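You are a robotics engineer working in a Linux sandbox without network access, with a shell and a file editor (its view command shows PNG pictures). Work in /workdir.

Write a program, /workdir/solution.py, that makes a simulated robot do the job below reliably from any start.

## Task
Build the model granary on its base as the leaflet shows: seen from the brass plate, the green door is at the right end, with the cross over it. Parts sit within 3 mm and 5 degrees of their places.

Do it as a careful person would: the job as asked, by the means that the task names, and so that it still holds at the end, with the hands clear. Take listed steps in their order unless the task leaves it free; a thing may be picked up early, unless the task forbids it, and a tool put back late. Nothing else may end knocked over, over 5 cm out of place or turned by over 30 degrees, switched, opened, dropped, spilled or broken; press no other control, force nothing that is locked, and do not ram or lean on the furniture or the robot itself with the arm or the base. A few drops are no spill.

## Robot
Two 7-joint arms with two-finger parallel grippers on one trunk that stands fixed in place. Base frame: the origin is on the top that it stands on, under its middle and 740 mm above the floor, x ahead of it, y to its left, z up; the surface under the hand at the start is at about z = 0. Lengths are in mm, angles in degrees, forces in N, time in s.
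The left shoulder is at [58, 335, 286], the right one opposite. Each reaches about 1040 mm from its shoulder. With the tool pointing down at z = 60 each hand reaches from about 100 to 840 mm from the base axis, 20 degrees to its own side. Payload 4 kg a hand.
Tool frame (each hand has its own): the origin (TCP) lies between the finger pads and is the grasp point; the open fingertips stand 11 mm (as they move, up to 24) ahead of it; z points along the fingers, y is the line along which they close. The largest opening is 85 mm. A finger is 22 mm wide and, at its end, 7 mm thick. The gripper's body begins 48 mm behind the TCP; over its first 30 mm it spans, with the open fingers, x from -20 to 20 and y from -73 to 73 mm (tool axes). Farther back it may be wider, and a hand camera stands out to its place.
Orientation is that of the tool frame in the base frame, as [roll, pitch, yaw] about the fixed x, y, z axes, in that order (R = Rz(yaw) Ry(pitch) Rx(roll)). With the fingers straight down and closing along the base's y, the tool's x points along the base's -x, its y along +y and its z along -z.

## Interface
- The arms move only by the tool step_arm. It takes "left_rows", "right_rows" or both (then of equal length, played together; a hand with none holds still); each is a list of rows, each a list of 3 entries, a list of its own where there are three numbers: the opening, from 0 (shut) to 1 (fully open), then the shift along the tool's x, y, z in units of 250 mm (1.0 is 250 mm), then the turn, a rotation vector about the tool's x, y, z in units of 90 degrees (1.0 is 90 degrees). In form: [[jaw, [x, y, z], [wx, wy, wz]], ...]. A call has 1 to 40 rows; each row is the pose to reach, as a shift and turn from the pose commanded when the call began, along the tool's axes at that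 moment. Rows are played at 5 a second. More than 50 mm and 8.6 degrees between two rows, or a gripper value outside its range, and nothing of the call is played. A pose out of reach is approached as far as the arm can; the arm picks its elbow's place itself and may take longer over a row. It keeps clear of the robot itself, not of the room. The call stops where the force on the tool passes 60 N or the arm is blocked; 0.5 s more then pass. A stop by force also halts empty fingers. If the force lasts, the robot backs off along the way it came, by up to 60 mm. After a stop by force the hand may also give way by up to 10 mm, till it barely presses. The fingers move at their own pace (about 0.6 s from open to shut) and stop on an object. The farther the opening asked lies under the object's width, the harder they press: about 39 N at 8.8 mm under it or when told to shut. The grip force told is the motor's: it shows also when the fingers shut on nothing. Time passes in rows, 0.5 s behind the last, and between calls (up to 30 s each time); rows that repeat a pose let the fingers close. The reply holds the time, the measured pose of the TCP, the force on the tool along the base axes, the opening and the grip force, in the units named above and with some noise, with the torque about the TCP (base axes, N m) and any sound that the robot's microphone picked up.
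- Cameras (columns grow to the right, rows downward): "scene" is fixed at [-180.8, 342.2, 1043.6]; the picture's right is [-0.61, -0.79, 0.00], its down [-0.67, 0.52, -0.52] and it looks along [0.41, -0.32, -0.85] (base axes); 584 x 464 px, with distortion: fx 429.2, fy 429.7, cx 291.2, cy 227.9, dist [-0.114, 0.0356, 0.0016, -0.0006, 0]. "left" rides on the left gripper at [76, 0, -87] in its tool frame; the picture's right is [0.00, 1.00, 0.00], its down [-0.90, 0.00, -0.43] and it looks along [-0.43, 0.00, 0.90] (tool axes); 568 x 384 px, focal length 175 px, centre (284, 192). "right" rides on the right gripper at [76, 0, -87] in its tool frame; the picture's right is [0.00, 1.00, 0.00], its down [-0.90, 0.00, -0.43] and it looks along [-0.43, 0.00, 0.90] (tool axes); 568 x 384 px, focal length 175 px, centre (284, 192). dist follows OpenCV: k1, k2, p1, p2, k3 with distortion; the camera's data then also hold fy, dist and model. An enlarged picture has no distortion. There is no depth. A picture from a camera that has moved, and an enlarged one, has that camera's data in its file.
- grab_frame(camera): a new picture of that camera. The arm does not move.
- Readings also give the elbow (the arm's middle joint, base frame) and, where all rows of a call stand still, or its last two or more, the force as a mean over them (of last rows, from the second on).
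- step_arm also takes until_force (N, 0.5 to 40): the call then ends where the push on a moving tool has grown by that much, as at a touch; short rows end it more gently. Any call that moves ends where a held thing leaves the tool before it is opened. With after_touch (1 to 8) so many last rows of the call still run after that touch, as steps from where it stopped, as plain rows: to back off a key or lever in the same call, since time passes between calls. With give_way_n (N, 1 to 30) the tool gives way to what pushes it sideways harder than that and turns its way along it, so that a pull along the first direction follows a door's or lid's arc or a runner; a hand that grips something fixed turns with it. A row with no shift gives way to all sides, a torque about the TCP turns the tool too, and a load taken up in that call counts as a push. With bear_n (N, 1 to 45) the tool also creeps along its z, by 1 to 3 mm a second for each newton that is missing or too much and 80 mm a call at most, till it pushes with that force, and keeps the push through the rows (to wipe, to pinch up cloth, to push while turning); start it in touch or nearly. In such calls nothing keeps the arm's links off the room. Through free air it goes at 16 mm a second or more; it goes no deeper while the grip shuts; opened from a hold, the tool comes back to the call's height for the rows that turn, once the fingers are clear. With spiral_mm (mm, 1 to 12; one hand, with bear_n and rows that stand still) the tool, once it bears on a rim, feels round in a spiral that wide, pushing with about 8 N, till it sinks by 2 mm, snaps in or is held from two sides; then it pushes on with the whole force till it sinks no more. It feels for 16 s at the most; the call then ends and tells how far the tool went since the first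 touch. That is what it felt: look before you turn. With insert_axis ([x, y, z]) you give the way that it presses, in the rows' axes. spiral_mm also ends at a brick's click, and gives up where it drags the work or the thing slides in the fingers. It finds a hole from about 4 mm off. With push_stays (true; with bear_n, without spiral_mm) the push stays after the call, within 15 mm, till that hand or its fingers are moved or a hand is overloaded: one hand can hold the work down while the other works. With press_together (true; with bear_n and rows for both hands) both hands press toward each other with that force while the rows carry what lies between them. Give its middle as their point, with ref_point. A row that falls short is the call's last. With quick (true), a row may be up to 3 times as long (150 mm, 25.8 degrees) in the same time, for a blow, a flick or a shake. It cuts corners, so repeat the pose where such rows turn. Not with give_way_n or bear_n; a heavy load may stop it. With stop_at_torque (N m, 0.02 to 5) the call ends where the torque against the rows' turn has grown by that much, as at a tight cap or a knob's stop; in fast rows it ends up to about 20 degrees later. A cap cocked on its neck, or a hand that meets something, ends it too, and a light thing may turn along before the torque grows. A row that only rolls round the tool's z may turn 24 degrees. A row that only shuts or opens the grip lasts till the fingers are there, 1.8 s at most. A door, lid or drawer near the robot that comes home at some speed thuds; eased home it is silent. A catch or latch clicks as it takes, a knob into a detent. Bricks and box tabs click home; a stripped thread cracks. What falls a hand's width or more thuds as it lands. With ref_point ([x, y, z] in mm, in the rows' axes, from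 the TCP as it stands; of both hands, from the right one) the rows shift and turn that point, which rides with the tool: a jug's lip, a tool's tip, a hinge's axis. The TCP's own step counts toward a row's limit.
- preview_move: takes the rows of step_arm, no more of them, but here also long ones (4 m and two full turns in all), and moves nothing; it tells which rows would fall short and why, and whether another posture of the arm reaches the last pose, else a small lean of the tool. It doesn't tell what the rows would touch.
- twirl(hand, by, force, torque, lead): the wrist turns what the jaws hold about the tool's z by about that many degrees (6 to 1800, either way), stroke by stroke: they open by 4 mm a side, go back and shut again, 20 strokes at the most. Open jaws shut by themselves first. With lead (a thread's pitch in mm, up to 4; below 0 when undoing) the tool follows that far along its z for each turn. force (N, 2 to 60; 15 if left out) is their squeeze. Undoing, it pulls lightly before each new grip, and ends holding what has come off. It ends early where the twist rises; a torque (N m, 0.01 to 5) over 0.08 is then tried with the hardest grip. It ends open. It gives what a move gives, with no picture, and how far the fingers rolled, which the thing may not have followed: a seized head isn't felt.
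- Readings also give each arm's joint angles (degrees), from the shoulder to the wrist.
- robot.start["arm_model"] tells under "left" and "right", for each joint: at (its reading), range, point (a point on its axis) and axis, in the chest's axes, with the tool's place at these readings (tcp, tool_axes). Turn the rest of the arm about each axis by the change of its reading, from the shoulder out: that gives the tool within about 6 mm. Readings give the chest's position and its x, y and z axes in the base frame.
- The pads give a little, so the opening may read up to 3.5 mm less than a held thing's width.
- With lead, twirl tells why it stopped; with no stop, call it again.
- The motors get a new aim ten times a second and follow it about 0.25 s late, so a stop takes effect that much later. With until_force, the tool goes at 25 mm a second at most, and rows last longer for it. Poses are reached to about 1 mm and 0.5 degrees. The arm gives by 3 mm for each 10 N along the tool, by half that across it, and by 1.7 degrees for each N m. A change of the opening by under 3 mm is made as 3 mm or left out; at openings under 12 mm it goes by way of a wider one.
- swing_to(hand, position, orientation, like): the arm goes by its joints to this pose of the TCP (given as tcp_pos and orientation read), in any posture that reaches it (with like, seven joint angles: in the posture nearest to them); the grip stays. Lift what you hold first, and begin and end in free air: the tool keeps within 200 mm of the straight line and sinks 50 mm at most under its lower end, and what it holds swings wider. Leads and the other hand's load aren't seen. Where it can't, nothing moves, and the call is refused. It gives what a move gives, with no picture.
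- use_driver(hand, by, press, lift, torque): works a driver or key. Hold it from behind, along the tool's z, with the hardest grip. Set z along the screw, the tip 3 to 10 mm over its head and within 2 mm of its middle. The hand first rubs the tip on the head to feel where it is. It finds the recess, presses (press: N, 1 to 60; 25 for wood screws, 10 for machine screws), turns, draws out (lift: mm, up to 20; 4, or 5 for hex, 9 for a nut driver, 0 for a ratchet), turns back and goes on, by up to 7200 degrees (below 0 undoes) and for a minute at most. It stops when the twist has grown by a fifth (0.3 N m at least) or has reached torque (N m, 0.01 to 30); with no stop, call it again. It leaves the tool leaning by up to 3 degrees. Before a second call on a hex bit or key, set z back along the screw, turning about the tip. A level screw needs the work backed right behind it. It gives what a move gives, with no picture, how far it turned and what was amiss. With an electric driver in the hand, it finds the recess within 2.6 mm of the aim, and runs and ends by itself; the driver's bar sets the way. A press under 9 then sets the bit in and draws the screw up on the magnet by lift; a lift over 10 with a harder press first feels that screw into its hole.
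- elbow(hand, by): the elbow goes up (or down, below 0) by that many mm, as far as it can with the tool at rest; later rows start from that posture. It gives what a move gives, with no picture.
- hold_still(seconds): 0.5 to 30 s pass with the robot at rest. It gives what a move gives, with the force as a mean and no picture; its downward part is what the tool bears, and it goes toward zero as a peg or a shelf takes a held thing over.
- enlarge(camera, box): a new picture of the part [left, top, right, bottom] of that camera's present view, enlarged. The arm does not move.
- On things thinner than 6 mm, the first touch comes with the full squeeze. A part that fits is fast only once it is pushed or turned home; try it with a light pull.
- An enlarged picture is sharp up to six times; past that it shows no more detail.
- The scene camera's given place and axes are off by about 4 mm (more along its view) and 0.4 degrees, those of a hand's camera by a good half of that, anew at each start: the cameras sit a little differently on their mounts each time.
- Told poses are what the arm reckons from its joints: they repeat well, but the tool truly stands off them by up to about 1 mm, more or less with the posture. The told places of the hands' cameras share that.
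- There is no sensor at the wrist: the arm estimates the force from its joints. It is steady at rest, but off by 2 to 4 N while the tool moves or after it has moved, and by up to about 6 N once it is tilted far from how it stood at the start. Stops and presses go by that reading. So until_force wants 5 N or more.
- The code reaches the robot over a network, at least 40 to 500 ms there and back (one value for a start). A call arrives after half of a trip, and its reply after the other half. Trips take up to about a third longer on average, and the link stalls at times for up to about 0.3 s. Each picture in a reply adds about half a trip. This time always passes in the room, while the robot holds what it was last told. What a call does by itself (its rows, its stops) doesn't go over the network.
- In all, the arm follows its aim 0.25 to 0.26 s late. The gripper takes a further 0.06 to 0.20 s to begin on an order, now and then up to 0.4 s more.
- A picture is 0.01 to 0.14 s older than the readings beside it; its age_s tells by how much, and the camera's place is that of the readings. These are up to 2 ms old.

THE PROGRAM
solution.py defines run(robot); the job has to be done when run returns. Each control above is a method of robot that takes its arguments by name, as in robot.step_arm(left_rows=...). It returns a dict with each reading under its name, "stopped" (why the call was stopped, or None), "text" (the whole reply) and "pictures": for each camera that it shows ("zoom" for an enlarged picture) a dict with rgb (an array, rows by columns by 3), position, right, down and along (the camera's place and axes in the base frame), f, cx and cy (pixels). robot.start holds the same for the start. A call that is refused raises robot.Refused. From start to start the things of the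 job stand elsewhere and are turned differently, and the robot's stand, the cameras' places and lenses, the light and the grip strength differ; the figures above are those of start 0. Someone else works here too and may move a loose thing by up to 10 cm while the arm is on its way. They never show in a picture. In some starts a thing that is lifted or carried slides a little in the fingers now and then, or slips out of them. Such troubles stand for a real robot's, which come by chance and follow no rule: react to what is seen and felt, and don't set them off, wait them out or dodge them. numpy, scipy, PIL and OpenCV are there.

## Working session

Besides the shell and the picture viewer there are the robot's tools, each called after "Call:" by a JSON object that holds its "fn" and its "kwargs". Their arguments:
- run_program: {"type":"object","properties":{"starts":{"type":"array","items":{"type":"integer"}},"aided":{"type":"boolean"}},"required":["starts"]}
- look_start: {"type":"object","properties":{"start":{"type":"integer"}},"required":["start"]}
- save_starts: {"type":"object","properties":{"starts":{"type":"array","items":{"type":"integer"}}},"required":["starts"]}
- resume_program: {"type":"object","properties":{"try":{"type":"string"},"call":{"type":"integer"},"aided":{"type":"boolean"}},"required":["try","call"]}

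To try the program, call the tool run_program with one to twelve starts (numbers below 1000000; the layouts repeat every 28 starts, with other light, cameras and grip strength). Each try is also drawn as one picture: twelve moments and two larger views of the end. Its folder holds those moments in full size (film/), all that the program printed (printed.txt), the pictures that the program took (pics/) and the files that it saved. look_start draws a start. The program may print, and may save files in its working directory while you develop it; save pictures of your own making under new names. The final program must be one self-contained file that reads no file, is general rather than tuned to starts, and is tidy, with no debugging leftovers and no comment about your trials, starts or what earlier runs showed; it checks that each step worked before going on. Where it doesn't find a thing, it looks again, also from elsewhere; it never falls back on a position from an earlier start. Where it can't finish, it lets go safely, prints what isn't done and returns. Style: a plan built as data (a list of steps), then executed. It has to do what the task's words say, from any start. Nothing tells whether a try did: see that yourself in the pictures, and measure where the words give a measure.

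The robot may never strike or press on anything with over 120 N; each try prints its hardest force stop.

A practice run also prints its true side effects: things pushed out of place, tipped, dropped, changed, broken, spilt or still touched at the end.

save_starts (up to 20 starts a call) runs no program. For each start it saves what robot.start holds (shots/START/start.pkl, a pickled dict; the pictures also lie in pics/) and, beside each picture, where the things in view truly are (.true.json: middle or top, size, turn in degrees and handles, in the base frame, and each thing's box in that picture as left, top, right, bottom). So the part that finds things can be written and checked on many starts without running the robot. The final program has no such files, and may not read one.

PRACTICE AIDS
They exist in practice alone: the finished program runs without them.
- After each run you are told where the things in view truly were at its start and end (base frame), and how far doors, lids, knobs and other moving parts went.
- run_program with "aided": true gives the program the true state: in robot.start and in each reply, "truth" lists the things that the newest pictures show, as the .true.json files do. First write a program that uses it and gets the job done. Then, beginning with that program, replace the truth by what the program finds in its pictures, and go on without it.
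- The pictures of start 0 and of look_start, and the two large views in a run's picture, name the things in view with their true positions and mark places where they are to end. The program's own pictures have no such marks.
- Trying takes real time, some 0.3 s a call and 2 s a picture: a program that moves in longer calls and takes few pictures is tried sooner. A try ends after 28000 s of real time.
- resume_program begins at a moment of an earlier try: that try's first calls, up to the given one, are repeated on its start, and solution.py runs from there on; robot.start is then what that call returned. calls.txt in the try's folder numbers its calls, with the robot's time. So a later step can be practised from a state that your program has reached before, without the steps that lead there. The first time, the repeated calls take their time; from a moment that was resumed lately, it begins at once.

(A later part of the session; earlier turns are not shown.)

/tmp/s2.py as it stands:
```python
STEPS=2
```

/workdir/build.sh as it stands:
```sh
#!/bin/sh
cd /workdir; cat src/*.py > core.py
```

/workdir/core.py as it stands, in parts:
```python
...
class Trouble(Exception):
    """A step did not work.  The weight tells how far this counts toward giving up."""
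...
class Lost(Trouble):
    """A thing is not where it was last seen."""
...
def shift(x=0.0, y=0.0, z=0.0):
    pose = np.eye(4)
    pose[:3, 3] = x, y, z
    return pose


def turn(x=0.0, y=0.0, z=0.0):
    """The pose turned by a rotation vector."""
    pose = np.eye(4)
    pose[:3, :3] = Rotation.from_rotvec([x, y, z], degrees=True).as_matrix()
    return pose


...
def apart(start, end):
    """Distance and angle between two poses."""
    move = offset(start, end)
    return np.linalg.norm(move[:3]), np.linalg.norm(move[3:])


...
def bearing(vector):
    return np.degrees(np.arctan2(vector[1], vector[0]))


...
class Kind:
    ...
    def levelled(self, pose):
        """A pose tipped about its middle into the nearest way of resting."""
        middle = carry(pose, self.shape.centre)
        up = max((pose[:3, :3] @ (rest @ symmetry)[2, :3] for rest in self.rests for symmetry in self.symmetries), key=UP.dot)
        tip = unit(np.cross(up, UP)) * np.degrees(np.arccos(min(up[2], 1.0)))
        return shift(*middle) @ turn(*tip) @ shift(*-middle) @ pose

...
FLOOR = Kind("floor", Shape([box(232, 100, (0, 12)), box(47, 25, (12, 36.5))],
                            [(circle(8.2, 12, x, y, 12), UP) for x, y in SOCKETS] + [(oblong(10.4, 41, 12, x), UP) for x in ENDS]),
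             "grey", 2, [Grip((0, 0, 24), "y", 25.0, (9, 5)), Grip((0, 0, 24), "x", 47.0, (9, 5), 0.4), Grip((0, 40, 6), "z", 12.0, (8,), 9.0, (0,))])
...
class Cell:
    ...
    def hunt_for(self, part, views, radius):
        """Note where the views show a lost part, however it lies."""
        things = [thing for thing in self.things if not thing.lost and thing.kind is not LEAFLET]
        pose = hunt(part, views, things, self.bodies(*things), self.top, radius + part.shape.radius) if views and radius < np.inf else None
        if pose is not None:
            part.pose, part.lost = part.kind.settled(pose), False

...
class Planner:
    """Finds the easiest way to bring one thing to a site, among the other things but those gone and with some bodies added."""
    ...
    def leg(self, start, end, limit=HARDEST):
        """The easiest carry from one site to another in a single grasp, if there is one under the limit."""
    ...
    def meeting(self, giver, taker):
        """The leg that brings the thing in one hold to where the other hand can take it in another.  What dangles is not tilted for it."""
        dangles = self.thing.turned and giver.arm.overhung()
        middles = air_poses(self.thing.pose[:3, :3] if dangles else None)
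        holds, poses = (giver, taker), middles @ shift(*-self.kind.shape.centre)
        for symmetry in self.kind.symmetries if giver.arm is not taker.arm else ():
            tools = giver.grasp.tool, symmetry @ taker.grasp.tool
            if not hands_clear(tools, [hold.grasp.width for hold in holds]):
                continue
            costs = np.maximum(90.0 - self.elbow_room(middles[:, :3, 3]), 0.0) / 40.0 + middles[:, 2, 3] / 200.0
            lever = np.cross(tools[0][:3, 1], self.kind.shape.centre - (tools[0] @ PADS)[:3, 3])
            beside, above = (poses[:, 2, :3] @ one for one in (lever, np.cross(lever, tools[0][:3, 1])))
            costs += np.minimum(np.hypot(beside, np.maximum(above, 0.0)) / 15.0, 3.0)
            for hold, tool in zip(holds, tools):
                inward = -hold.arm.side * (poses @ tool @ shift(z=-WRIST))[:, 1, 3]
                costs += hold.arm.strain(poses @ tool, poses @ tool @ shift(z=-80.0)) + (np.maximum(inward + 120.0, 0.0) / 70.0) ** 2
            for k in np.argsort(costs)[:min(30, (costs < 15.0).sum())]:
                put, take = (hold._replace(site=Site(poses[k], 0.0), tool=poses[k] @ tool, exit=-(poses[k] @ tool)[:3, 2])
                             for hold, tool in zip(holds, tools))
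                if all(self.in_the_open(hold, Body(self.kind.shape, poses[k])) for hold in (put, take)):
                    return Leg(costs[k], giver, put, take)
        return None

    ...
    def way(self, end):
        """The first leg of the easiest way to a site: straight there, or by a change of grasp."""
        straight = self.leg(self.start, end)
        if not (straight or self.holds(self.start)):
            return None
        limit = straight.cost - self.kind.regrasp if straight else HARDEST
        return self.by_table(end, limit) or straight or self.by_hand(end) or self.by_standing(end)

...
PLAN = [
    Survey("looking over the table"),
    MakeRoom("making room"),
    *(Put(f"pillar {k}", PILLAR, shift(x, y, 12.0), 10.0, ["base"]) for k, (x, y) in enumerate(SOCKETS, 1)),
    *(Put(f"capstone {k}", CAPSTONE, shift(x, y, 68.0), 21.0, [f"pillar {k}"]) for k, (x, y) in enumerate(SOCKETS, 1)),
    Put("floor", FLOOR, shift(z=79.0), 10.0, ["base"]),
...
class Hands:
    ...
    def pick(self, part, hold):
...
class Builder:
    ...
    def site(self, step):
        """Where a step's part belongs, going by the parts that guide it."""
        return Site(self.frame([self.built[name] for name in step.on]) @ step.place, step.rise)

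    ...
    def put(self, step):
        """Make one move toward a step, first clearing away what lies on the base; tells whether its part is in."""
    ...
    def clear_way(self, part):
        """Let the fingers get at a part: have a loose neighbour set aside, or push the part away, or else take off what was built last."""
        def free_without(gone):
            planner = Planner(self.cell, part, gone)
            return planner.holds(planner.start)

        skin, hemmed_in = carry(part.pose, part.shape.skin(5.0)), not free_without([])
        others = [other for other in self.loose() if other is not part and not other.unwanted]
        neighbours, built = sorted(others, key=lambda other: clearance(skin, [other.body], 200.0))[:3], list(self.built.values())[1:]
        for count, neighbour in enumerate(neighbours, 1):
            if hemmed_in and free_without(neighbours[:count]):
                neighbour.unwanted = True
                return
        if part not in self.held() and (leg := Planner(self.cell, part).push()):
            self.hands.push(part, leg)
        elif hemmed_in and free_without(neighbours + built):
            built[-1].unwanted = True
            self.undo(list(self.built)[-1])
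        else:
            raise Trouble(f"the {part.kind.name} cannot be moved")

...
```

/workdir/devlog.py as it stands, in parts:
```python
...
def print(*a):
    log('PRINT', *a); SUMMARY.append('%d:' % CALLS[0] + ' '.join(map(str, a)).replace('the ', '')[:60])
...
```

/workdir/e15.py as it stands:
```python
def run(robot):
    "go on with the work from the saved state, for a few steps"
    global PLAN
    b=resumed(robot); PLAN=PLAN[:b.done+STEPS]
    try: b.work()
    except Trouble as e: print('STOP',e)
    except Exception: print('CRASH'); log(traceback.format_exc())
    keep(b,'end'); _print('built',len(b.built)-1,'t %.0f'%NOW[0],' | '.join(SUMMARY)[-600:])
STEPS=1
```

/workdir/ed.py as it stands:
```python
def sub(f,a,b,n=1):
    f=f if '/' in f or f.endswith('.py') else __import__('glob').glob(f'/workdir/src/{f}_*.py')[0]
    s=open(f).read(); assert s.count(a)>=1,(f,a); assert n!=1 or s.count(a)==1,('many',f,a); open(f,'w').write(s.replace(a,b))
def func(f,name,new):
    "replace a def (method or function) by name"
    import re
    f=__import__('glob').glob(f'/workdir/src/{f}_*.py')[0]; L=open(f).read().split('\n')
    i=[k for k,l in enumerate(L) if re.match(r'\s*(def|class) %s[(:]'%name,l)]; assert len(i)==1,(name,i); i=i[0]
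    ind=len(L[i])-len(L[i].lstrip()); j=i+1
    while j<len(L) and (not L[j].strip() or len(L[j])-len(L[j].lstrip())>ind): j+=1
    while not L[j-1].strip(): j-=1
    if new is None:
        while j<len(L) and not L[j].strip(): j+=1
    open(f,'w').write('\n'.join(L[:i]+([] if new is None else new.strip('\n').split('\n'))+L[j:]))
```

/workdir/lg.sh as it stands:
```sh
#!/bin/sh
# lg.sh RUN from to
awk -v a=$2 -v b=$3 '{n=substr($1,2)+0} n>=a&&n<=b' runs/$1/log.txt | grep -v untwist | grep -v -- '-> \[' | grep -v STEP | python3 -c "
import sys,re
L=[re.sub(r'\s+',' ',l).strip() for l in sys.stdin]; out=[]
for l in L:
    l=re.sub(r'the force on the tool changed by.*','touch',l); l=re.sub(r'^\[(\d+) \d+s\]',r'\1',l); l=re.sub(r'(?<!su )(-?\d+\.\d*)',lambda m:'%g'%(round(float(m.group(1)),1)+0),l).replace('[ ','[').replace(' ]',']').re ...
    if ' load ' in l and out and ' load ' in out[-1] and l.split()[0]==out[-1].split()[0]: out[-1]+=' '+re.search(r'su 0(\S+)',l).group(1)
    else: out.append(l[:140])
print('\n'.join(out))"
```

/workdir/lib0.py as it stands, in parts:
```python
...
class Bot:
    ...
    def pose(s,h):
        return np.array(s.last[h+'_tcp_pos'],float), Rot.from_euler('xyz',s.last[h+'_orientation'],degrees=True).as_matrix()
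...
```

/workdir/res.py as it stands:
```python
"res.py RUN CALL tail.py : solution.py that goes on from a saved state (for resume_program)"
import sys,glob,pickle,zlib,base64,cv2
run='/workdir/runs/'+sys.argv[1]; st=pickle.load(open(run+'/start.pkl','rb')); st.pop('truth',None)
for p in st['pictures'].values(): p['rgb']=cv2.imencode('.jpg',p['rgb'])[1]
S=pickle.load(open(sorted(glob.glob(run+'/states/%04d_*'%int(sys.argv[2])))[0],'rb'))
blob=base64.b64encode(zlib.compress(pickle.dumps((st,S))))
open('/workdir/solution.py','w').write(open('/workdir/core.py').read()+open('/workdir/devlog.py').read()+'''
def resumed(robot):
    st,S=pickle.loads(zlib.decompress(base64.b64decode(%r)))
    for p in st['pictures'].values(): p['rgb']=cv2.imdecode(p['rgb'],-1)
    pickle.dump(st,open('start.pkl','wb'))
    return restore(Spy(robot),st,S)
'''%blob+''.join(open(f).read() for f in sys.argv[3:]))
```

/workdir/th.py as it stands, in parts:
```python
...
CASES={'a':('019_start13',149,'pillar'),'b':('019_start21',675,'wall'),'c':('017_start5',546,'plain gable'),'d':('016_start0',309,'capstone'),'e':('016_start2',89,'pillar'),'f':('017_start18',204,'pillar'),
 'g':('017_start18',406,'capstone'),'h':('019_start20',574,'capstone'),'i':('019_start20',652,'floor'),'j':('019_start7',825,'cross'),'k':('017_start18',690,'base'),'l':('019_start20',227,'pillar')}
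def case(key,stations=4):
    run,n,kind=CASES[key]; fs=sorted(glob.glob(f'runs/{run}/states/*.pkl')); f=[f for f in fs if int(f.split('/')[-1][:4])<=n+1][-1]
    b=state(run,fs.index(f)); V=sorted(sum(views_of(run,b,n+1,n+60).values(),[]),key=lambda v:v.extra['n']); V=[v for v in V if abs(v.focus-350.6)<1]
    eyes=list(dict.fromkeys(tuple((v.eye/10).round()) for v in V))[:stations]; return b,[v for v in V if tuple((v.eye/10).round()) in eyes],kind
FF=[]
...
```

View /workdir/v/a.png

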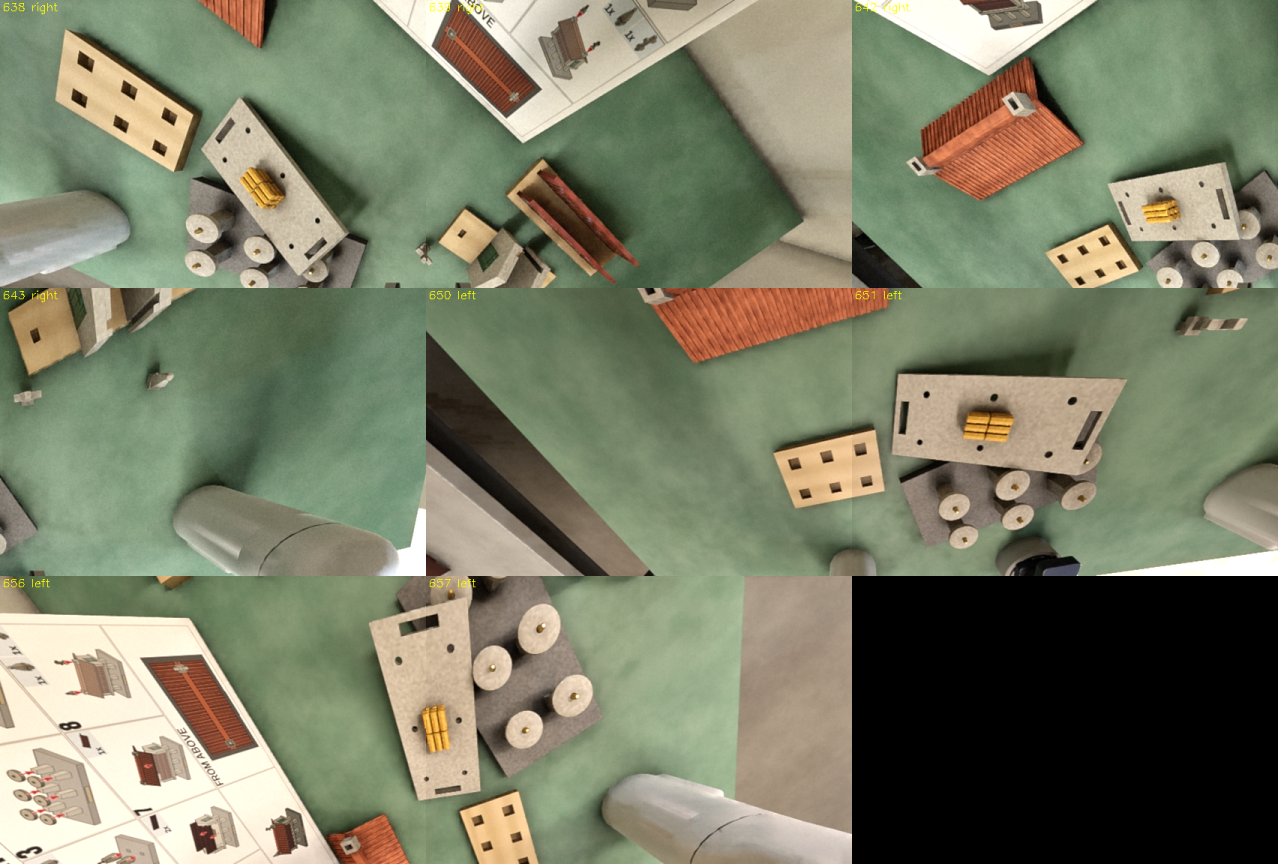

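```bash
cd /workdir && cat src/g_find.py; cat th.py | head -50
```

```text
# ---------------------------------------------------------------- finding things on the table

LEVELS = (3.0, 9.0, 15.0, 27.0, 43.0, 56.0, 68.0)
PAINTS = ("table", "red", "wood", "grey")


def paints(view):
    """For each pixel, how much it looks like each of PAINTS, from 0 to 100."""
    if view.paints is None:
        red, blue = np.subtract(tints(view), np.reshape(view.tint, (2, 1, 1)), dtype=np.float32)
        table = np.clip((red + 0.17 + np.minimum(blue + 0.1, 0.0)) / 0.1, 0, 1)
        brick = np.clip((-0.47 - red) / 0.12, 0, 1)
        wood = np.clip(blue / 0.1, 0, 1) * (1 - table - brick)
        view.paints = np.round(100 * np.dstack([table, brick, wood, 1 - table - brick - wood])).astype(np.uint8)
    return view.paints


def unexplained(view, known, table):
    """The view's paints, with nothing said where it looks past the table or at a known body."""
    covered = ndimage.binary_dilation(view.silhouette([*known, *view.screens]), iterations=3)
    return paints(view) * (view.silhouette([table]) & ~covered)[..., None]


def evidence(images, views, grid):
    """For each of PAINTS, level and cell: how well the views agree that there is such paint, up to 40."""
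    maps = np.empty((len(PAINTS), len(LEVELS), *grid.size[::-1]), np.int8)
    for k, level in enumerate(LEVELS):
        seen = np.zeros((*grid.size[::-1], len(PAINTS)), np.uint16)
        for view, image in zip(views, images):
            seen += grid.rectify(view, image, level)
        table, red, wood, grey = np.moveaxis(seen, -1, 0) / (seen.sum(-1, dtype=np.float32) + 70.0)
        maps[:, k] = 40 * np.array([np.minimum(2.5 * table, 1.0), red - 3 * table, wood + 0.5 * (grey + red) - 3 * table, grey + 0.3 * wood - 3 * table])
    return maps


def template(kind, rest):
    """Probes in and closely round a resting thing, as rows of x, y, level, paint and weight."""
    things = [(kind, rest)] + [(part, rest @ place) for part, place in kind.cargo]
    corners = np.vstack([carry(pose, part.shape.corners) for part, pose in things])
    dice = np.random.default_rng(0)
    levels = dice.integers(0, np.searchsorted(LEVELS, corners[:, 2].max()), 8000)
    points = np.column_stack([dice.uniform(corners.min(0)[:2] - 10, corners.max(0)[:2] + 10, (8000, 2)), np.take(LEVELS, levels)])
    distances = np.array([part.shape.distance(carry(inverse(pose), points)) for part, pose in things])
    paint = np.take([PAINTS.index(part.paint) for part, _ in things], distances.argmin(0))
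    outside = np.min([part.shape.distance(carry(inverse(pose), points - drop * UP))
                      for part, pose in things for drop in (-20, -10, 0, 10, 20)], axis=0)
    inside, halo = np.flatnonzero(distances.min(0) < -0.7)[:130], np.flatnonzero((outside > 3.5) & (outside < 10))[:110]
    return np.vstack([np.column_stack([points[inside, :2], levels[inside], paint[inside], np.full(len(inside), 0.6 / len(inside))]),
                      np.column_stack([points[halo, :2], levels[halo], 0 * halo, np.full(len(halo), 0.4 / len(halo))])])


def likely_poses(kind, rest, maps, grid, count):
    """The places where the evidence suits a thing that rests in this way, the best first."""
    probes = template(kind, rest)
    middle = probes[probes[:, 3] > 0, :2].mean(0)
    probes[:, :2] -= middle
    extent = np.abs(probes[:, :2]).max()
    pad = int(1.5 * extent / grid.cell) + 6
    padded = np.pad(maps, ((0, 0), (0, 0), (pad, pad), (pad, pad)))
    layers = np.ravel_multi_index((probes[:, 3].astype(int), probes[:, 2].astype(int), pad, pad), padded.shape)

    def scores(cells, yaw):
        steps = np.round(carry(turn(z=yaw), probes[:, :3])[:, :2] / grid.cell).astype(int)
        starts = cells @ [1, padded.shape[3]]
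        return sum(padded.ravel()[starts + step] * weight for step, weight in zip(layers + steps @ [1, padded.shape[3]], probes[:, 4] / 40))

    stride = 1 if extent < 60 else 3
    used = np.unique(probes[probes[:, 3] > 0, 2]).astype(int)
    cells = np.argwhere(maps[1:, used, ::stride, ::stride].max((0, 1)) > 12)[:, ::-1] * stride
    span = 360.0 / kind.turns if rest[2, 2] > 0.99 else 360.0
    yaws = np.arange(0.0, span, 15.0 if extent < 60 else 5.0)
    table = np.array([scores(cells, yaw) for yaw in yaws])
    found = []
    while len(found) < count and table.size and table.max() > 0.3:
        k, cell = np.unravel_index(table.argmax(), table.shape)
        found.append(shift(*(grid.low + cells[cell] * grid.cell)) @ turn(z=yaws[k]) @ shift(*-middle) @ rest)
        table[:, np.linalg.norm(cells - cells[cell], axis=1) * grid.cell < max(18.0, extent / 2)] = 0.0
    return found


def likeness(body, views, images):
    """How well a body's silhouette covers one unexplained patch in the views: 1 for a perfect match."""
    hit = missed = 0.0
    for view, image in zip(views, images):
        pixels = view.project(carry(body.pose, body.shape.corners))
        if view.shows(pixels).any():
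            low, high = np.maximum(pixels.min(0) - 8, 0).astype(int), (pixels.max(0) + 9).astype(int)
            window = np.s_[low[1]:high[1], low[0]:high[0]]
            inside, table, thing = view.silhouette([body])[window], image[window][..., 0] / 100, image[window][..., 1:].sum(-1) / 100
            core = ndimage.binary_erosion(inside)
            ring = ndimage.binary_dilation(inside, iterations=6) & ~ndimage.binary_dilation(inside, iterations=2)
            hit += thing[inside].sum()
            missed += 3 * table[core].sum() + 1.5 * thing[ring].sum()
    return hit / (hit + missed + 100.0)


def bareness(body, views, greens):
    """What share of a body's outline the views fill with bare table, apart from some bodies that have its colour."""
    insides = [ndimage.binary_erosion(view.silhouette([body])) & ~view.silhouette(view.screens + greens) for view in views]
    return sum(paints(view)[inside, 0].sum() for view, inside in zip(views, insides)) / (100.0 * sum(map(np.sum, insides)) + 1e4)


def overlap(body, others):
    """Whether a body reaches well into one of the others."""
    points = carry(body.pose, body.shape.skin(5.0))
    return cdist(spheres([body])[0], spheres(others)[0]).min() < 6.0 or any(
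        min(clearance(points, [other], 0.0), clearance(carry(other.pose, other.shape.skin(5.0)), [body], 0.0))
        < -2.0 - 0.04 * body.shape.radius for other in others)


def recognise(wanted, views, known, table, least):
    """Those of the wanted kinds of thing that the views show beside the known bodies, at least so plainly."""
    grid = Grid(table.shape.corners.min(0)[:2], table.shape.corners.max(0)[:2], 2.5)
    images = [unexplained(view, known, table) for view in views]
    maps = evidence(images, views, grid)
    guesses = []
    for kind in dict.fromkeys(wanted):
        for rest in (rest for rest in kind.attitudes if rest[2, 2] > -0.99):
            upright = rest[2, 2] > 0.99
            wide = ((4, 4, 0, 0, 0, 20) if kind.small else (12, 12, 0, 0, 0, 5)) if upright else (6, 6, 3, 15, 15, 15)
            fine = (4, 4, 0, 0, 0, 10 if kind.small else 3) if upright else (3, 3, 3, 10, 10, 10)
            for pose in likely_poses(kind, rest, maps, grid, 2 + upright * (wanted.count(kind) + kind.small)):
                near = [view for view in views if view.shows(view.project(carry(pose, kind.shape.corners))).any()]
                cargo = [Body(part.shape, pose @ place) for part, place in kind.cargo]
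                found = fit(Body(kind.shape, pose), near, known + cargo, freedom(wide), freedom(fine))
                quality = found.support * likeness(Body(kind.shape, found.pose), views, images) - 0.05 * (not upright)
                if quality > least:
                    guesses.append((quality, kind, found.pose))
    wanted, accepted = list(wanted), []
    for _, kind, pose in sorted(guesses, key=lambda guess: -guess[0]):
        if kind in wanted and not overlap(Body(kind.shape, pose), known + [thing.body for thing in accepted]):
            wanted.remove(kind)
            accepted.append(Thing(kind, pose))
    return accepted


def panel_contrast(panel, pose, views, bodies):
    """How much a panel's tint stands out from the face round it, and how many pixels of it tell so."""
    normal = pose[:3, :3] @ panel.normal
    inner, outer = (carry(pose, points) for points in (panel.inner, panel.outer))
    contrast = area = 0.0
    for view in views:
        sight = view.eye - inner.mean(0)
        seen = [points[view.shows(view.project(points), 2) & ~hidden(view.eye, points, bodies + view.screens)] for points in (inner, outer)]
        if unit(sight) @ normal > 0.2 and min(map(len, seen)) > 4:
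            logs = [np.log(view.colours(view.project(points)) + 6.0) for points in seen]
            pixels = panel.area * len(seen[0]) / len(inner) * (unit(sight) @ normal) * view.focus ** 2 / (sight @ sight)
            contrast += pixels * (np.median(logs[0], axis=0) - np.median(logs[1], axis=0)) @ panel.hue
            area += pixels
    return contrast / (area + 1e-9), area


# ---------------------------------------------------------------- finding a part that may lie anyhow, also on other things

def relief(view, things):
    """For each pixel, the height of the thing that it shows, and which thing that is, counted from 1."""
    codes = np.zeros(view.size[::-1], np.uint16)
    for k, thing in enumerate(things, 1):
        points = carry(thing.pose, thing.shape.skin(2.0))
        pixels = view.project(points).round().astype(int)
        shown = view.shows(pixels)
        np.maximum.at(codes, (pixels[shown, 1], pixels[shown, 0]), 64 * points[shown, 2].clip(0, 900).astype(np.uint16) + k)
    return np.divmod(ndimage.grey_closing(ndimage.grey_dilation(codes, 3), 5), 64)


def clues(view, kind, things, fixtures, table):
    """For each pixel: how its paint speaks for a part, how near an unexplained edge is, and whether it counts; then its relief."""
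    heights, owners = relief(view, things)
    _, red, wood, grey = np.moveaxis(paints(view) / np.float32(100), -1, 0)
    suits, odd = red if kind.paint == "red" else wood + grey, np.ones_like(red)
    light, blue = np.log(cv2.GaussianBlur(view.rgb.mean(2, dtype=np.float32), (0, 0), 1.0) + 20.0), tints(view)[1]
    edges = cv2.Canny(np.uint8(90 * (light - 2.9)), 18, 36) * (ndimage.grey_dilation(suits, 5) > 0.5)
    bodies = [thing.body for thing in things]
    for k in np.unique(owners[owners > 0]):
        own = owners == k
        if (things[k - 1].kind.paint == "red") == (kind.paint == "red"):
            odd[own] = np.maximum((light[own] - np.percentile(light[own], 70)) / 0.12, (np.percentile(blue[own], 30) - blue[own]) / 0.05) - 1
        points, stretch = edge_points(bodies[k - 1], view, bodies, 8.0)
        cv2.polylines(edges, view.project(np.stack([points - stretch / 2, points + stretch / 2], 1)).round().astype(np.int32), False, 0, 5)
    telling = view.silhouette([table]) & ~ndimage.binary_dilation(view.silhouette(fixtures + view.screens), iterations=3)
    counts = ~ndimage.binary_dilation(view.silhouette(view.screens[:2]), iterations=3)
    nearness = np.exp(-(ndimage.distance_transform_edt(edges == 0) / 2.5) ** 2)
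    return np.float16(np.dstack([telling * (suits * odd.clip(0, 1) - 3 * (1 - suits)), counts * nearness, counts])), heights


def likely_anyhow(kind, volume, low, cell):
    """The poses that suit a volume of clues best, bred from random ones."""
    dice, shape = np.random.default_rng(0), kind.shape
    inside = dice.uniform(shape.corners.min(0), shape.corners.max(0), (2000, 3))
    if kind is DOOR_GABLE:
        inside = inside[cdist(inside[:, 1:], GREEN_DOOR.inner[:, 1:]).min(1) > 13.0]
    sharp = shape.edges[np.einsum("ej,ej->e", shape.edges[:, 2], shape.edges[:, 3]) < 0.8]
    lengths = np.linalg.norm(sharp[:, 1] - sharp[:, 0], axis=1)
    sharp, along = dice.choice(sharp, 60, p=lengths / lengths.sum()), dice.random((60, 1))
    probes = np.vstack([inside[shape.distance(inside) < -0.5][:30], sharp[:, 0] * along + sharp[:, 1] * (1 - along)]) - shape.centre

    def scores(spins, middles):
        points = (spins.as_matrix().astype(np.float32) @ np.float32(probes.T / cell) + np.float32((middles - low) / cell + 0.5)[..., None])
        cells = np.ravel_multi_index(np.moveaxis(points.astype(np.int16), 1, 0)[::-1], volume.shape[:3], mode="clip")
        return volume.reshape(-1, 2)[cells[:, :30], 0].mean(1) + 2.0 * volume.reshape(-1, 2)[cells[:, 30:], 1].mean(1)

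    count, chances = 20000, np.float64(volume.sum(-1).clip(1e-3, None).ravel()) ** 4
    spins = Rotation.from_rotvec(dice.normal(size=(count, 3)) * dice.choice([0.0, 0.3, 2.0], (count, 1)))
    spins = Rotation.from_rotvec(dice.uniform(0, 2 * np.pi, (count, 1)) * UP) * spins * Rotation.from_matrix(dice.choice(kind.attitudes, count)[:, :3, :3])
    middles = np.transpose(np.unravel_index(dice.choice(len(chances), count, p=chances / chances.sum()), volume.shape[:3]))[:, ::-1] * cell + low
    middles -= spins.apply(dice.choice(probes, count))
    best = scores(spins, middles)
    for count, rounds, stride in ((5000, 8, 0.15), (1500, 25, 0.1), (500, 50, 0.04)):
        keep = np.argsort(-best)[:count]
        spins, middles, best = spins[keep], middles[keep], best[keep]
        for _ in range(rounds):
            steps = dice.normal(0, stride, (2, count, 3)) * dice.random((count, 1))
            trial = Rotation.from_rotvec(2.0 * steps[0]) * spins, middles + shape.radius * steps[1]
            score = scores(*trial)
            better = (score > best)[:, None]
            spins, middles = Rotation.from_quat(np.where(better, trial[0].as_quat(), spins.as_quat())), np.where(better, trial[1], middles)
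            best = np.maximum(best, score)
    traits = np.hstack([middles / shape.radius, 0.6 * spins.apply(UP)])
    while best.max() > 0.2:
        k = best.argmax()
        yield shift(*middles[k]) @ turn(*spins[k].as_rotvec(degrees=True)) @ shift(*-shape.centre)
        best[np.linalg.norm(traits - traits[k], axis=1) < 0.2] = 0.0


def credible(body, views, known):
    """Whether a body is seen from two sides, and is for the most part clear of the table and the known ones."""
    skin = carry(body.pose, body.shape.skin(5.0))
    buried = np.min([shape.distance(carry(inverse(pose), skin)) for shape, pose in known], axis=0) < -2.0
    counts = [[len(edge_points(body, view, others, 7.0)[0]) for others in (known, [])] for view in views]
    eyes = [view.eye for view, (seen, whole) in zip(views, counts) if seen >= max(8, 0.4 * whole)]
    return (buried.mean() < 0.3 and lowest(body) > -5.0 and cdist(spheres([body])[0], spheres(known)[0]).min() > 6.0
            and any(np.linalg.norm(eye - eyes[0]) > 60.0 for eye in eyes))


def hunt(part, views, things, fixtures, table, radius):
    """The pose of a lost part, if the views show it plainly within a radius of where it was."""
    kind, middle = part.kind, part.pose[:3, 3]
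    grid, levels = Grid(middle[:2] - radius, middle[:2] + radius, 3.0), np.arange(-3.0, min(middle[2] + 130.0, 270.0), 3.0)
    found = [clues(view, kind, things, fixtures, table) for view in views]
    volume = np.full((len(levels), *grid.size[::-1], 2), (-1.0, 0.0), np.float16)
    for k, level in list(enumerate(levels))[1:-1]:
        seen = sum(grid.rectify(view, image * np.float32(heights <= level)[..., None], level) for view, (image, heights) in zip(views, found))
        volume[k, 1:-1, 1:-1] = (seen[..., :2] / (seen[..., 2:] + 1.5)).clip(-1, 1)[1:-1, 1:-1]
    known = fixtures + [thing.body for thing in things]
    best, least = None, 0.4
    for k, pose in enumerate([part.pose, *itertools.islice(likely_anyhow(kind, volume, np.append(grid.low, levels[0]), grid.cell), 20)]):
        for slack in ((5, 5, 6, 15, 15, 15), (2, 2, 3, 6, 6, 6)):
            pivot = pose[:3, :3] @ kind.shape.centre
            one = fit(Body(kind.shape, pose), views, known, freedom(slack, pivot=pivot), freedom((3, 3, 3, 8, 8, 8), pivot=pivot))
            pose = one.pose
        quality = one.support * one.count / (one.count + 20)
        if quality > least and credible(Body(kind.shape, one.pose), views, known):
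            best, least = one.pose, quality + 0.1 * (k == 0)
    return best


"hunt tests: real drops, and built parts taken as lost"
from rs import *
import rs,dev
rs.fit=rs._fit
CASES={'a':('019_start13',149,'pillar'),'b':('019_start21',675,'wall'),'c':('017_start5',546,'plain gable'),'d':('016_start0',309,'capstone'),'e':('016_start2',89,'pillar'),'f':('017_start18',204,'pillar'),
 'g':('017_start18',406,'capstone'),'h':('019_start20',574,'capstone'),'i':('019_start20',652,'floor'),'j':('019_start7',825,'cross'),'k':('017_start18',690,'base'),'l':('019_start20',227,'pillar')}
def case(key,stations=4):
    run,n,kind=CASES[key]; fs=sorted(glob.glob(f'runs/{run}/states/*.pkl')); f=[f for f in fs if int(f.split('/')[-1][:4])<=n+1][-1]
    b=state(run,fs.index(f)); V=sorted(sum(views_of(run,b,n+1,n+60).values(),[]),key=lambda v:v.extra['n']); V=[v for v in V if abs(v.focus-350.6)<1]
    eyes=list(dict.fromkeys(tuple((v.eye/10).round()) for v in V))[:stations]; return b,[v for v in V if tuple((v.eye/10).round()) in eyes],kind
FF=[]
def fit(*a):
    f=rs._fit(*a); FF.append(f); return f
rs.fit=fit
def go(c,V,th,rad=110,show=None):
    old=th.pose; th.lost=True; FF.clear(); t=time.time()
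    if '-' in sys.argv[0] or th.place is not None or old[2,3]<25: th.pose=shift(30,20,60)@old
    c.hunt_for(th,V,rad); mid=lambda p: carry(p,th.shape.centre); q=[f.support*f.count/(f.count+20) for f in FF]
    print('  %-11s %.0fs'%(th.kind.name,time.time()-t),'LOST %.2f'%max(q) if th.lost else ('%.2f rank %d'%(max(q),np.argmax(q)),(mid(th.pose)-mid(old)).round(),th.pose[:3,2]),flush=True)
    if show is not None: show+=(crops(V,mid(old if th.lost else th.pose),[th.body][th.lost:],half=60 if th.kind.small else 120,sc=2 if th.kind.small else 1)*3)[:3]
    th.pose,th.lost=old,False
if __name__=='__main__':
    ims=[]
    for arg in sys.argv[1:]:
        key,*names=arg.split(':'); b,V,kind=case(key); c=b.cell; print(key,len(V))
        drop=[t for t in c.things if t.kind.name==kind and t.place is None and t.pose[2,3]>25 and not t.carrier]
        if not drop and kind!='base':
            p=np.array(eval([l for l in open(f'runs/{CASES[key][0]}/log.txt') if 'SLIP' in l and l.startswith('[%d '%CASES[key][1])][0].split(' at ')[1].split(' width')[0].replace('[ ','[').replace('[ ','[').replace('[ ','[').replace(' ]',']').replace('    ',',').replace('   ',',').replace('  ',',').replace(' ',',')))
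            drop=[min([t for t in c.things if t.kind.name==kind and t.place is None],key=lambda t:np.linalg.norm(t.pose[:3,3]-p))]; drop[0].pose=shift(*p)
        for t in drop: t.lost=True
        for th in [b.built.get(n) or [t for t in c.things if t.kind.name==n][0] for n in names] or drop: go(c,V,th,show=ims)
    dev.sheet(ims,6)
```

```bash
cd /workdir && export OMP_NUM_THREADS=1 && cat > t107.py <<'EOF'
from th import *
CASES['m']=('050_start77',632,'floor')
b,V,kind=case('m'); c=b.cell; th=[t for t in c.things if t.kind is FLOOR][0]
th.pose=shift(299.5,118.2,125.3)@turn(z=bearing(th.pose[:,0])); th.lost=True
for a in c.arms: a.load=None
c.hunt_for(th,V,110)
for f in FF: print('%.2f n %d'%(f.support,f.count),f.pose[:3,3].round(),f.pose[:3,2].round(2))
EOF
python3 t107.py | sort -r | head -14
```

```text
0.82 n 337 [291.  97.  53.] [-0.1  -0.33 -0.94]
0.82 n 336 [291.  97.  53.] [-0.1  -0.33 -0.94]
0.82 n 336 [291.  97.  53.] [-0.1  -0.33 -0.94]
0.81 n 336 [290.  97.  52.] [-0.11 -0.33 -0.94]
0.78 n 734 [289.  93.  41.] [0.1  0.34 0.94]
0.78 n 734 [289.  93.  41.] [0.1  0.34 0.94]
0.78 n 734 [289.  93.  41.] [0.09 0.34 0.94]
0.77 n 734 [289.  93.  41.] [0.1  0.34 0.94]
0.77 n 734 [289.  93.  41.] [0.1  0.33 0.94]
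0.54 n 729 [290.  95.  43.] [0.1  0.37 0.92]
0.44 n 726 [291.  98.  45.] [0.11 0.41 0.91]
0.44 n 384 [295. 109.  59.] [ 0.   -0.35 -0.94]
0.44 n 384 [295. 109.  58.] [-0.01 -0.35 -0.94]
0.41 n 750 [289.  85.  56.] [0.09 0.37 0.92]
```

```bash
cd /workdir && export OMP_NUM_THREADS=1 && cat > /tmp/p.py <<'EOF'
from ed import *
sub('g','''        quality = one.support * one.count / (one.count + 20)
''','''        overturned = apart(kind.levelled(pose), pose)[1] > 120.0
        quality = one.support * one.count / (one.count + 20) - 0.2 * overturned
''')
sub('i','np.minimum(np.hypot(beside, np.maximum(above, 0.0)) / 15.0, 3.0)','np.minimum(np.hypot(beside, np.maximum(above, 0.0)) / 15.0, 3.0) + np.maximum(above - 20.0, 0.0) / 10.0')
EOF
PYTHONPATH=. python3 /tmp/p.py && sh build.sh && cat >> t107.py <<'EOF'
print('Z',th.pose[:3,2]); site=b.site(PLAN[b.done]); leg=Planner(c,th).way(site); print('Z',leg and (leg.cost,leg.pick.site.rise,leg.put.site is site))
EOF
python3 t107.py | grep Z;  (timeout 550 python3 t106.py 1 > /tmp/o1 2>&1 & timeout 550 python3 t106.py 2 > /tmp/o2 2>&1; wait; cat /tmp/o1 /tmp/o2 | grep hand)
```

```text
Z [0.1  0.34 0.94]
Z (np.float64(0.4407200018591303), 0.0, True)
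041_start63 door_gable 1 hand 8s axis z -0.4 swing -115 to -23: hand 2.0 tool z [ 0. -1. -0.]
041_start64 door_gable 2 hand 7s axis z -0.8 swing -110 to -19: hand 3.6 tool z [-0.   0.3 -0.9]
041_start64 plain_gable 1 hand 6s axis z 1.0 swing -25 to 64: hand 3.2 tool z [ 0.  0. -1.]
041_start65 door_gable 1 hand 7s axis z 1.0 swing -180 to -89: hand 3.8 tool z [-0.   0.5 -0.9]
041_start66 plain_gable 2 hand 5s axis z -0.8 swing -125 to -33: hand 3.9 tool z [-0.   0.3 -0.9]
041_start67 plain_gable 2 hand 6s axis z -0.8 swing -110 to -19: hand 1.8 tool z [-0.  1. -0.]
041_start68 door_gable 2 hand 14s axis z -0.9 swing 150 to -119: none
041_start68 plain_gable 2 hand 14s axis z -0.9 swing 150 to -119: none
041_start69 door_gable 1 hand 14s axis z -1.0 swing 70 to 144: none
041_start70 plain_gable 1 hand 5s axis z 0.6 swing -90 to 10: hand 3.2 tool z [-0.   0.5 -0.9]
041_start72 door_gable 2 hand 6s axis z -0.8 swing -125 to -33: hand 4.4 tool z [-0.   0.3 -0.9]
041_start72 plain_gable 2 hand 6s axis z -0.8 swing -70 to 31: hand 3.1 tool z [-0.   0.3 -0.9]
041_start73 door_gable 2 hand 6s axis z 0.8 swing -105 to -5: hand 2.3 tool z [ 0. -1. -0.]
041_start74 door_gable 2 hand 6s axis z 0.4 swing -100 to -28: hand 3.6 tool z [ 0.  -0.9 -0.3]
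041_start74 plain_gable 2 hand 8s axis z 0.6 swing -105 to -5: hand 2.4 tool z [ 0. -1. -0.]
041_start63 door_gable 2 hand 7s axis z -0.8 swing -125 to -33: hand 3.1 tool z [-0.   0.8 -0.6]
041_start63 plain_gable 1 hand 6s axis z 1.0 swing 10 to 99: hand 4.9 tool z [ 0.  0. -1.]
041_start64 plain_gable 2 hand 7s axis z 0.0 swing -100 to -9: hand 3.4 tool z [ 0. -1. -0.]
041_start65 plain_gable 2 hand 6s axis z -0.8 swing -110 to -19: hand 3.8 tool z [-0.   0.5 -0.9]
041_start67 door_gable 2 hand 6s axis z -0.8 swing -70 to 19: hand 3.4 tool z [-0.   0.5 -0.9]
041_start68 plain_gable 2 hand 14s axis z -0.9 swing 150 to -119: none
041_start70 plain_gable 2 hand 5s axis z -0.8 swing -110 to -19: hand 3.1 tool z [-0.   0.5 -0.9]
041_start71 door_gable 1 hand 6s axis z -0.5 swing -110 to -18: hand 4.2 tool z [ 0.  -0.6 -0.8]
041_start71 plain_gable 2 hand 7s axis z -0.2 swing -105 to -14: hand 3.1 tool z [-0.   0.9 -0.3]
041_start72 door_gable 2 hand 5s axis z -0.8 swing -125 to -33: hand 4.4 tool z [-0.   0.3 -0.9]
041_start72 plain_gable 2 hand 6s axis z -0.8 swing -125 to -33: hand 4.0 tool z [-0.   0.6 -0.8]
041_start73 plain_gable 2 hand 6s axis z 0.8 swing -105 to -14: hand 3.8 tool z [ 0.  -0.3 -0.9]
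041_start74 door_gable 2 hand 7s axis z -0.8 swing -110 to -19: hand 3.5 tool z [-0.   0.5 -0.9]
```

```bash
cd /workdir && export OMP_NUM_THREADS=1 && cat > /tmp/p.py <<'EOF'
from ed import *
sub('i','np.minimum(np.hypot(beside, np.maximum(above, 0.0)) / 15.0, 3.0) + np.maximum(above - 20.0, 0.0) / 10.0','np.minimum(abs(beside) / 15.0, 3.0) + np.maximum(above - 20.0, 0.0) / 5.0')
EOF
PYTHONPATH=. python3 /tmp/p.py && sh build.sh; ls runs/050_start95/states | grep gable | tr '\n' ' '; echo; ls runs/050_start97/states | grep gable | tr '\n' ' '; echo; ./lg.sh 050_start97 590 640; tar czf bak/051.tgz src
```

```text
0651_door_gable.pkl 0669_door_gable.pkl 0690_plain_gable.pkl 0708_plain_gable.pkl 0730_plain_gable.pkl 0747_plain_gable.pkl 0761_plain_gable.pkl 0774_plain_gable.pkl 0814_plain_gable.pkl 0857_plain_gable.pkl 0881_plain_gable.pkl 0917_plain_gable.pkl 0954_plain_gable.pkl 
0616_door_gable.pkl 0630_door_gable.pkl 0645_door_gable.pkl 0662_door_gable.pkl 0682_door_gable.pkl 0695_door_gable.pkl 0723_door_gable.pkl 0761_door_gable.pkl 0782_door_gable.pkl 0788_door_gable.pkl 0813_door_gable.pkl 0828_door_gable.pkl 0843_door_gable.pkl 0858_door_gable.pkl 0873_door_gable.pkl 0888_door_gable.pkl 
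593 fit#332 measure floor [0.2 0.3 -0.6 0.1 -0.5 -0.1] su 0.87 n 634
595 home_in err [0.3 -0.1 0.3 -0.2 0.2 0]
596 descend short 0 err [0.3 0.1 0.2 -0.3 -0.2 0] F [-1 -0.4 1.7]
597 jaw 37 -> 48.8 31N F [-0.6 0 3.1]
600 fit#333 load floor [-0.6 0.3 -0.2 0.2 0 -0.1] su 0.79 n 274 .79 .34 .80
607 fit#337 measure base [-0.2 -0.4 0.4 0 0 -0.1] su 0.62 n 200
608 fit#338 load floor [-0.2 0 -0.2 0.1 0 0] su 0.78 n 275 .78 .34 .79
609 home_in err [-0.2 0.2 0 -0.2 -0.2 0.1]
610 descend short 0 err [0.2 0.2 0.6 0.1 -0.1 0.1] F [0.2 0.6 0.5]
616 fit#342 measure floor [-0.1 0 0 -0.1 0.2 0.1] su 0.85 n 655
616 fit#343 measure floor [0.1 0.3 0.3 0 0.2 0.2] su 0.85 n 655
616 placed floor off [0.1 0.3 0 0 0 0.2] in base [-0.3 0.2 79]
616 pick door gable [459.4 -318.7 25.7] right cost 4 tilt 0 width 40 rise 0 exit [0 0 1]
624 fit#344 measure door gable [0.6 0.3 -0.8 0.2 -0.1 0] su 0.67 n 568
625 home_in err [-0.3 -0.2 0.7 0 -0.2 -0.1]
626 descend short 0 err [0 0.1 0.2 0 -0.2 -0.1] F [-0.1 1.5 1.3]
627 jaw 30 -> 40 28N F [-0.1 1.4 1.1]
630 fit#345 load door gable [0 0 0.3 0 0 0] su 0.49 n 104 .47 .02 .51 .50 .62 .37 .46 .40
630 hand_over door gable right [384.7 46.2 250] [-0.6 0.8 0] [-0.1 0 -1]
634 pick door gable [375.7 61.6 263.2] left cost 2.6 tilt 3 width 16 rise 0 exit [0.1 0 1]
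```

```bash
cd /workdir && echo "STEPS=1" > /tmp/s2.py && python3 res.py 050_start97 616 e15.py /tmp/s2.py
```

```text
(no output)
```

Call:
{"fn": "resume_program", "kwargs": {"try": "050_start97", "call": 616, "aided": true}}

```text
start 97: the program ran to its end; ended at 1136 s after 102 calls; force stops 0; side effects: none; picture: runs/051_start97/film.png
truly, at the start (base frame, mm): granary base middle [327.0, -119.0, 11.0], turned -75.0 degrees; granary pillar middle [311.0, 315.0, 39.0], turned 130.0 degrees; pillar capstone middle [175.0, 343.0, 6.0], turned -98.0 degrees; granary pillar middle [334.0, 161.0, 12.0], turned -93.0 degrees; pillar capstone middle [28.0, 137.0, 6.0], turned -114.0 degrees; granary pillar middle [73.0, 70.0, 39.0], turned -154.0 degrees; pillar capstone middle [177.0, 261.0, 6.0], turned -83.0 degrees; granary pillar middle [454.0, -126.0, 39.0], turned 164.0 degrees; pillar capstone middle [33.0, 217.0, 6.0], turned 132.0 degrees; granary pillar middle [188.0, -191.0, 39.0], turned 115.0 degrees; pillar capstone middle [274.0, 376.0, 6.0], turned -104.0 degrees; granary pillar middle [135.0, -84.0, 39.0], turned -46.0 degrees; pillar capstone middle [366.0, 441.0, 6.0], turned -85.0 degrees; granary floor middle [213.0, -439.0, 19.0], turned 18.0 degrees; door gable middle [457.0, -328.0, 59.0], turned 89.0 degrees; plain gable middle [456.0, -384.0, 59.0], turned -91.0 degrees
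truly, at the end (base frame, mm): granary base middle [327.0, -119.0, 11.0], turned -75.0 degrees; granary pillar middle [376.0, -186.0, 50.0], turned -75.0 degrees; granary pillar middle [355.0, -111.0, 50.0], turned 15.0 degrees; granary pillar middle [320.0, -202.0, 50.0], turned -164.0 degrees; granary pillar middle [335.0, -36.0, 50.0], turned -75.0 degrees; pillar capstone middle [299.0, -126.0, 73.0], turned -135.0 degrees; granary pillar middle [300.0, -126.0, 50.0], turned 106.0 degrees; pillar capstone middle [320.0, -202.0, 73.0], turned 117.0 degrees; granary pillar middle [279.0, -51.0, 50.0], turned -165.0 degrees; pillar capstone middle [376.0, -186.0, 73.0], turned 20.0 degrees; granary floor middle [327.0, -118.0, 97.0], turned 105.0 degrees; door gable middle [355.0, -219.0, 133.0], turned -74.0 degrees; plain gable middle [457.0, -384.0, 59.0], turned -91.0 degrees; roof cross middle [492.0, -65.0, 30.0], turned 144.0 degrees; roof pinnacle middle [235.0, -277.0, 27.0], turned 3.0 degrees; slatted wall middle [568.0, -411.0, 38.0], turned -77.0 degrees
built 14 t 1136 652:door gable: door gable has turned in fingers
```

```bash
cd /workdir && ./lg.sh 051_start97 600 800 | cut -c1-150 | awk '/measure door gable/{c++; if(c>3) next} !/measure door gable/{c=0} {print}'; python3 res.py 050_start95 730 e15.py /tmp/s2.py
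```

```text
616 pick door gable [459.4 -318.7 25.7] right cost 4 tilt 0 width 40 rise 0 exit [0 0 1]
624 fit#0 measure door gable [0.4 0.4 -0.7 0.4 -0.6 0] su 0.70 n 623
625 home_in err [0.2 0.1 0.5 -0.2 0 0]
626 descend short 0 err [-0.2 0.1 0.8 -0.2 0 0] F [-0.7 0 0.9]
627 jaw 30 -> 40 27N F [-0.7 0.6 0.5]
630 fit#1 load door gable [-0.1 0 -2.5 0 0 0] su 0.29 n 194 .33 .23 .25 .39 .30 .26 .29 .22 .37 .78 .81 .73 .32 .25 .12
630 hand_over door gable right [327.4 -133.8 289.8] [-0.5 0.8 0.1] [-0.6 -0.8 0.1]
635 pick door gable [326.4 -109 291.1] left cost 2.6 tilt 95 width 16 rise 0 exit [0.6 0.8 -0.1]
652 fit#17 measure door gable [-2.5 2.4 -0.5 3.2 -0.3 -1.6] su 0.24 n 361
652 fit#18 measure door gable [3.8 -0.9 -1.5 5 -4.1 0.5] su 0.20 n 375
652 fit#19 measure door gable [2.7 0.5 -0.8 0.6 -1.3 -3.2] su 0.20 n 483
652 PRINT door gable: the door gable has turned in the fingers
652 hand_over door gable right [439.4 -96.8 280.5] [-0.5 0.9 0.1] [-0.1 -1 0]
663 pick door gable [435.2 -72.1 283.1] left cost 2.6 tilt 88 width 16 rise 0 exit [0.1 1 0]
679 fit#38 measure door gable [0 -1.2 -0.4 -0.6 -0.2 -0.4] su 0.63 n 368
679 fit#39 measure door gable [1.1 0.6 -0.4 0.8 0.8 -3.8] su 0.18 n 570
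679 fit#40 measure door gable [-3.4 -0.8 1.1 1.4 1.9 2.6] su 0.15 n 587
683 home_in err [-0.5 -0.1 -0.3 0.1 0 -0.1]
684 descend short 0 err [-0.8 0.1 0.4 0.1 0.1 0.1] F [0.9 1.4 -1.1]
685 jaw 6 -> 16 27N F [0.8 0.9 -1.8]
688 fit#59 load door gable [-0.3 0.1 -0.8 -0.1 -0.3 -0.1] su 0.59 n 169 .46 .33 .62 .45 .47 .62 .44 .40
704 fit#68 measure floor [-1.5 0.2 -0.7 0 0 0.1] su 0.78 n 588
705 fit#69 load door gable [-0.2 0 0.7 0.1 0 0.2] su 0.55 n 178 .28 .31 .56 .31 .38 .56 .39 .36
710 home_in err [-0.2 0.3 -0.5 0.3 0.1 0]
711 descend short 0 err [-0.1 -0.2 -0.8 0.3 0.1 0] F [0.1 -0.3 -1.8]
718 fit#78 measure door gable [0.6 -0.1 -0.2 -0.2 -0.1 0.3] su 0.63 n 352
718 fit#79 measure door gable [0.5 0 -0.9 0 0 0.3] su 0.63 n 354
718 placed door gable off [0.5 0.1 0 0 0 0.3] in base [103 -0.2 91]
```

Call:
{"fn": "resume_program", "kwargs": {"try": "050_start95", "call": 730, "aided": true}}

```text
start 95: the program ran to its end; ended at 989 s after 98 calls; force stops 0; side effects: none; picture: runs/052_start95/film.png
truly, at the start (base frame, mm): granary base middle [279.0, -260.0, 11.0], turned -80.0 degrees; granary pillar middle [305.0, 170.0, 39.0], turned 62.0 degrees; pillar capstone middle [20.0, -207.0, 6.0], turned -5.0 degrees; granary pillar middle [310.0, 45.0, 39.0], turned -25.0 degrees; pillar capstone middle [11.0, 142.0, 6.0], turned 23.0 degrees; granary pillar middle [305.0, -75.0, 39.0], turned -92.0 degrees; pillar capstone middle [239.0, 165.0, 6.0], turned 109.0 degrees; granary pillar middle [141.0, 110.0, 39.0], turned 174.0 degrees; pillar capstone middle [444.0, 217.0, 6.0], turned 69.0 degrees; granary pillar middle [115.0, -202.0, 39.0], turned 148.0 degrees; pillar capstone middle [-26.0, -82.0, 6.0], turned -87.0 degrees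; granary pillar middle [324.0, 274.0, 39.0], turned -41.0 degrees; pillar capstone middle [213.0, 285.0, 6.0], turned 61.0 degrees; granary floor middle [250.0, -543.0, 19.0], turned -81.0 degrees; door gable middle [384.0, -506.0, 59.0], turned 82.0 degrees; plain gable middle [376.0, -561.0, 59.0], turned -98.0 degrees
truly, at the end (base frame, mm): granary base middle [279.0, -260.0, 11.0], turned -80.0 degrees; granary pillar middle [264.0, -342.0, 50.0], turned 100.0 degrees; granary pillar middle [251.0, -265.0, 50.0], turned -80.0 degrees; granary pillar middle [294.0, -178.0, 50.0], turned 100.0 degrees; pillar capstone middle [251.0, -266.0, 73.0], turned 60.0 degrees; granary pillar middle [308.0, -254.0, 50.0], turned 100.0 degrees; pillar capstone middle [307.0, -254.0, 73.0], turned 109.0 degrees; granary pillar middle [236.0, -188.0, 50.0], turned 100.0 degrees; pillar capstone middle [295.0, -178.0, 73.0], turned -17.0 degrees; granary pillar middle [322.0, -331.0, 50.0], turned 10.0 degrees; pillar capstone middle [323.0, -332.0, 73.0], turned -50.0 degrees; granary floor middle [279.0, -260.0, 97.0], turned 100.0 degrees; door gable middle [296.0, -363.0, 133.0], turned -81.0 degrees; plain gable middle [262.0, -158.0, 133.0], turned 99.0 degrees; roof cross middle [454.0, -168.0, 30.0], turned -153.0 degrees; roof pinnacle middle [91.0, -584.0, 27.0], turned -47.0 degrees
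built 15 t 989 771:plain gable: plain gable has turned in fingers
```

```bash
cd /workdir && cat > /tmp/p.py <<'EOF'
from ed import *
sub('l','raise Trouble(f"the {part.kind.name} cannot be moved")','raise Lost(part, "cannot be moved from where it seems to be")')
EOF
PYTHONPATH=. python3 /tmp/p.py && sh build.sh && cat > /tmp/s2.py <<'EOF'
STEPS=1
EOF
python3 res.py 050_start77 657 e15.py /tmp/s2.py
```

```text
(no output)
```

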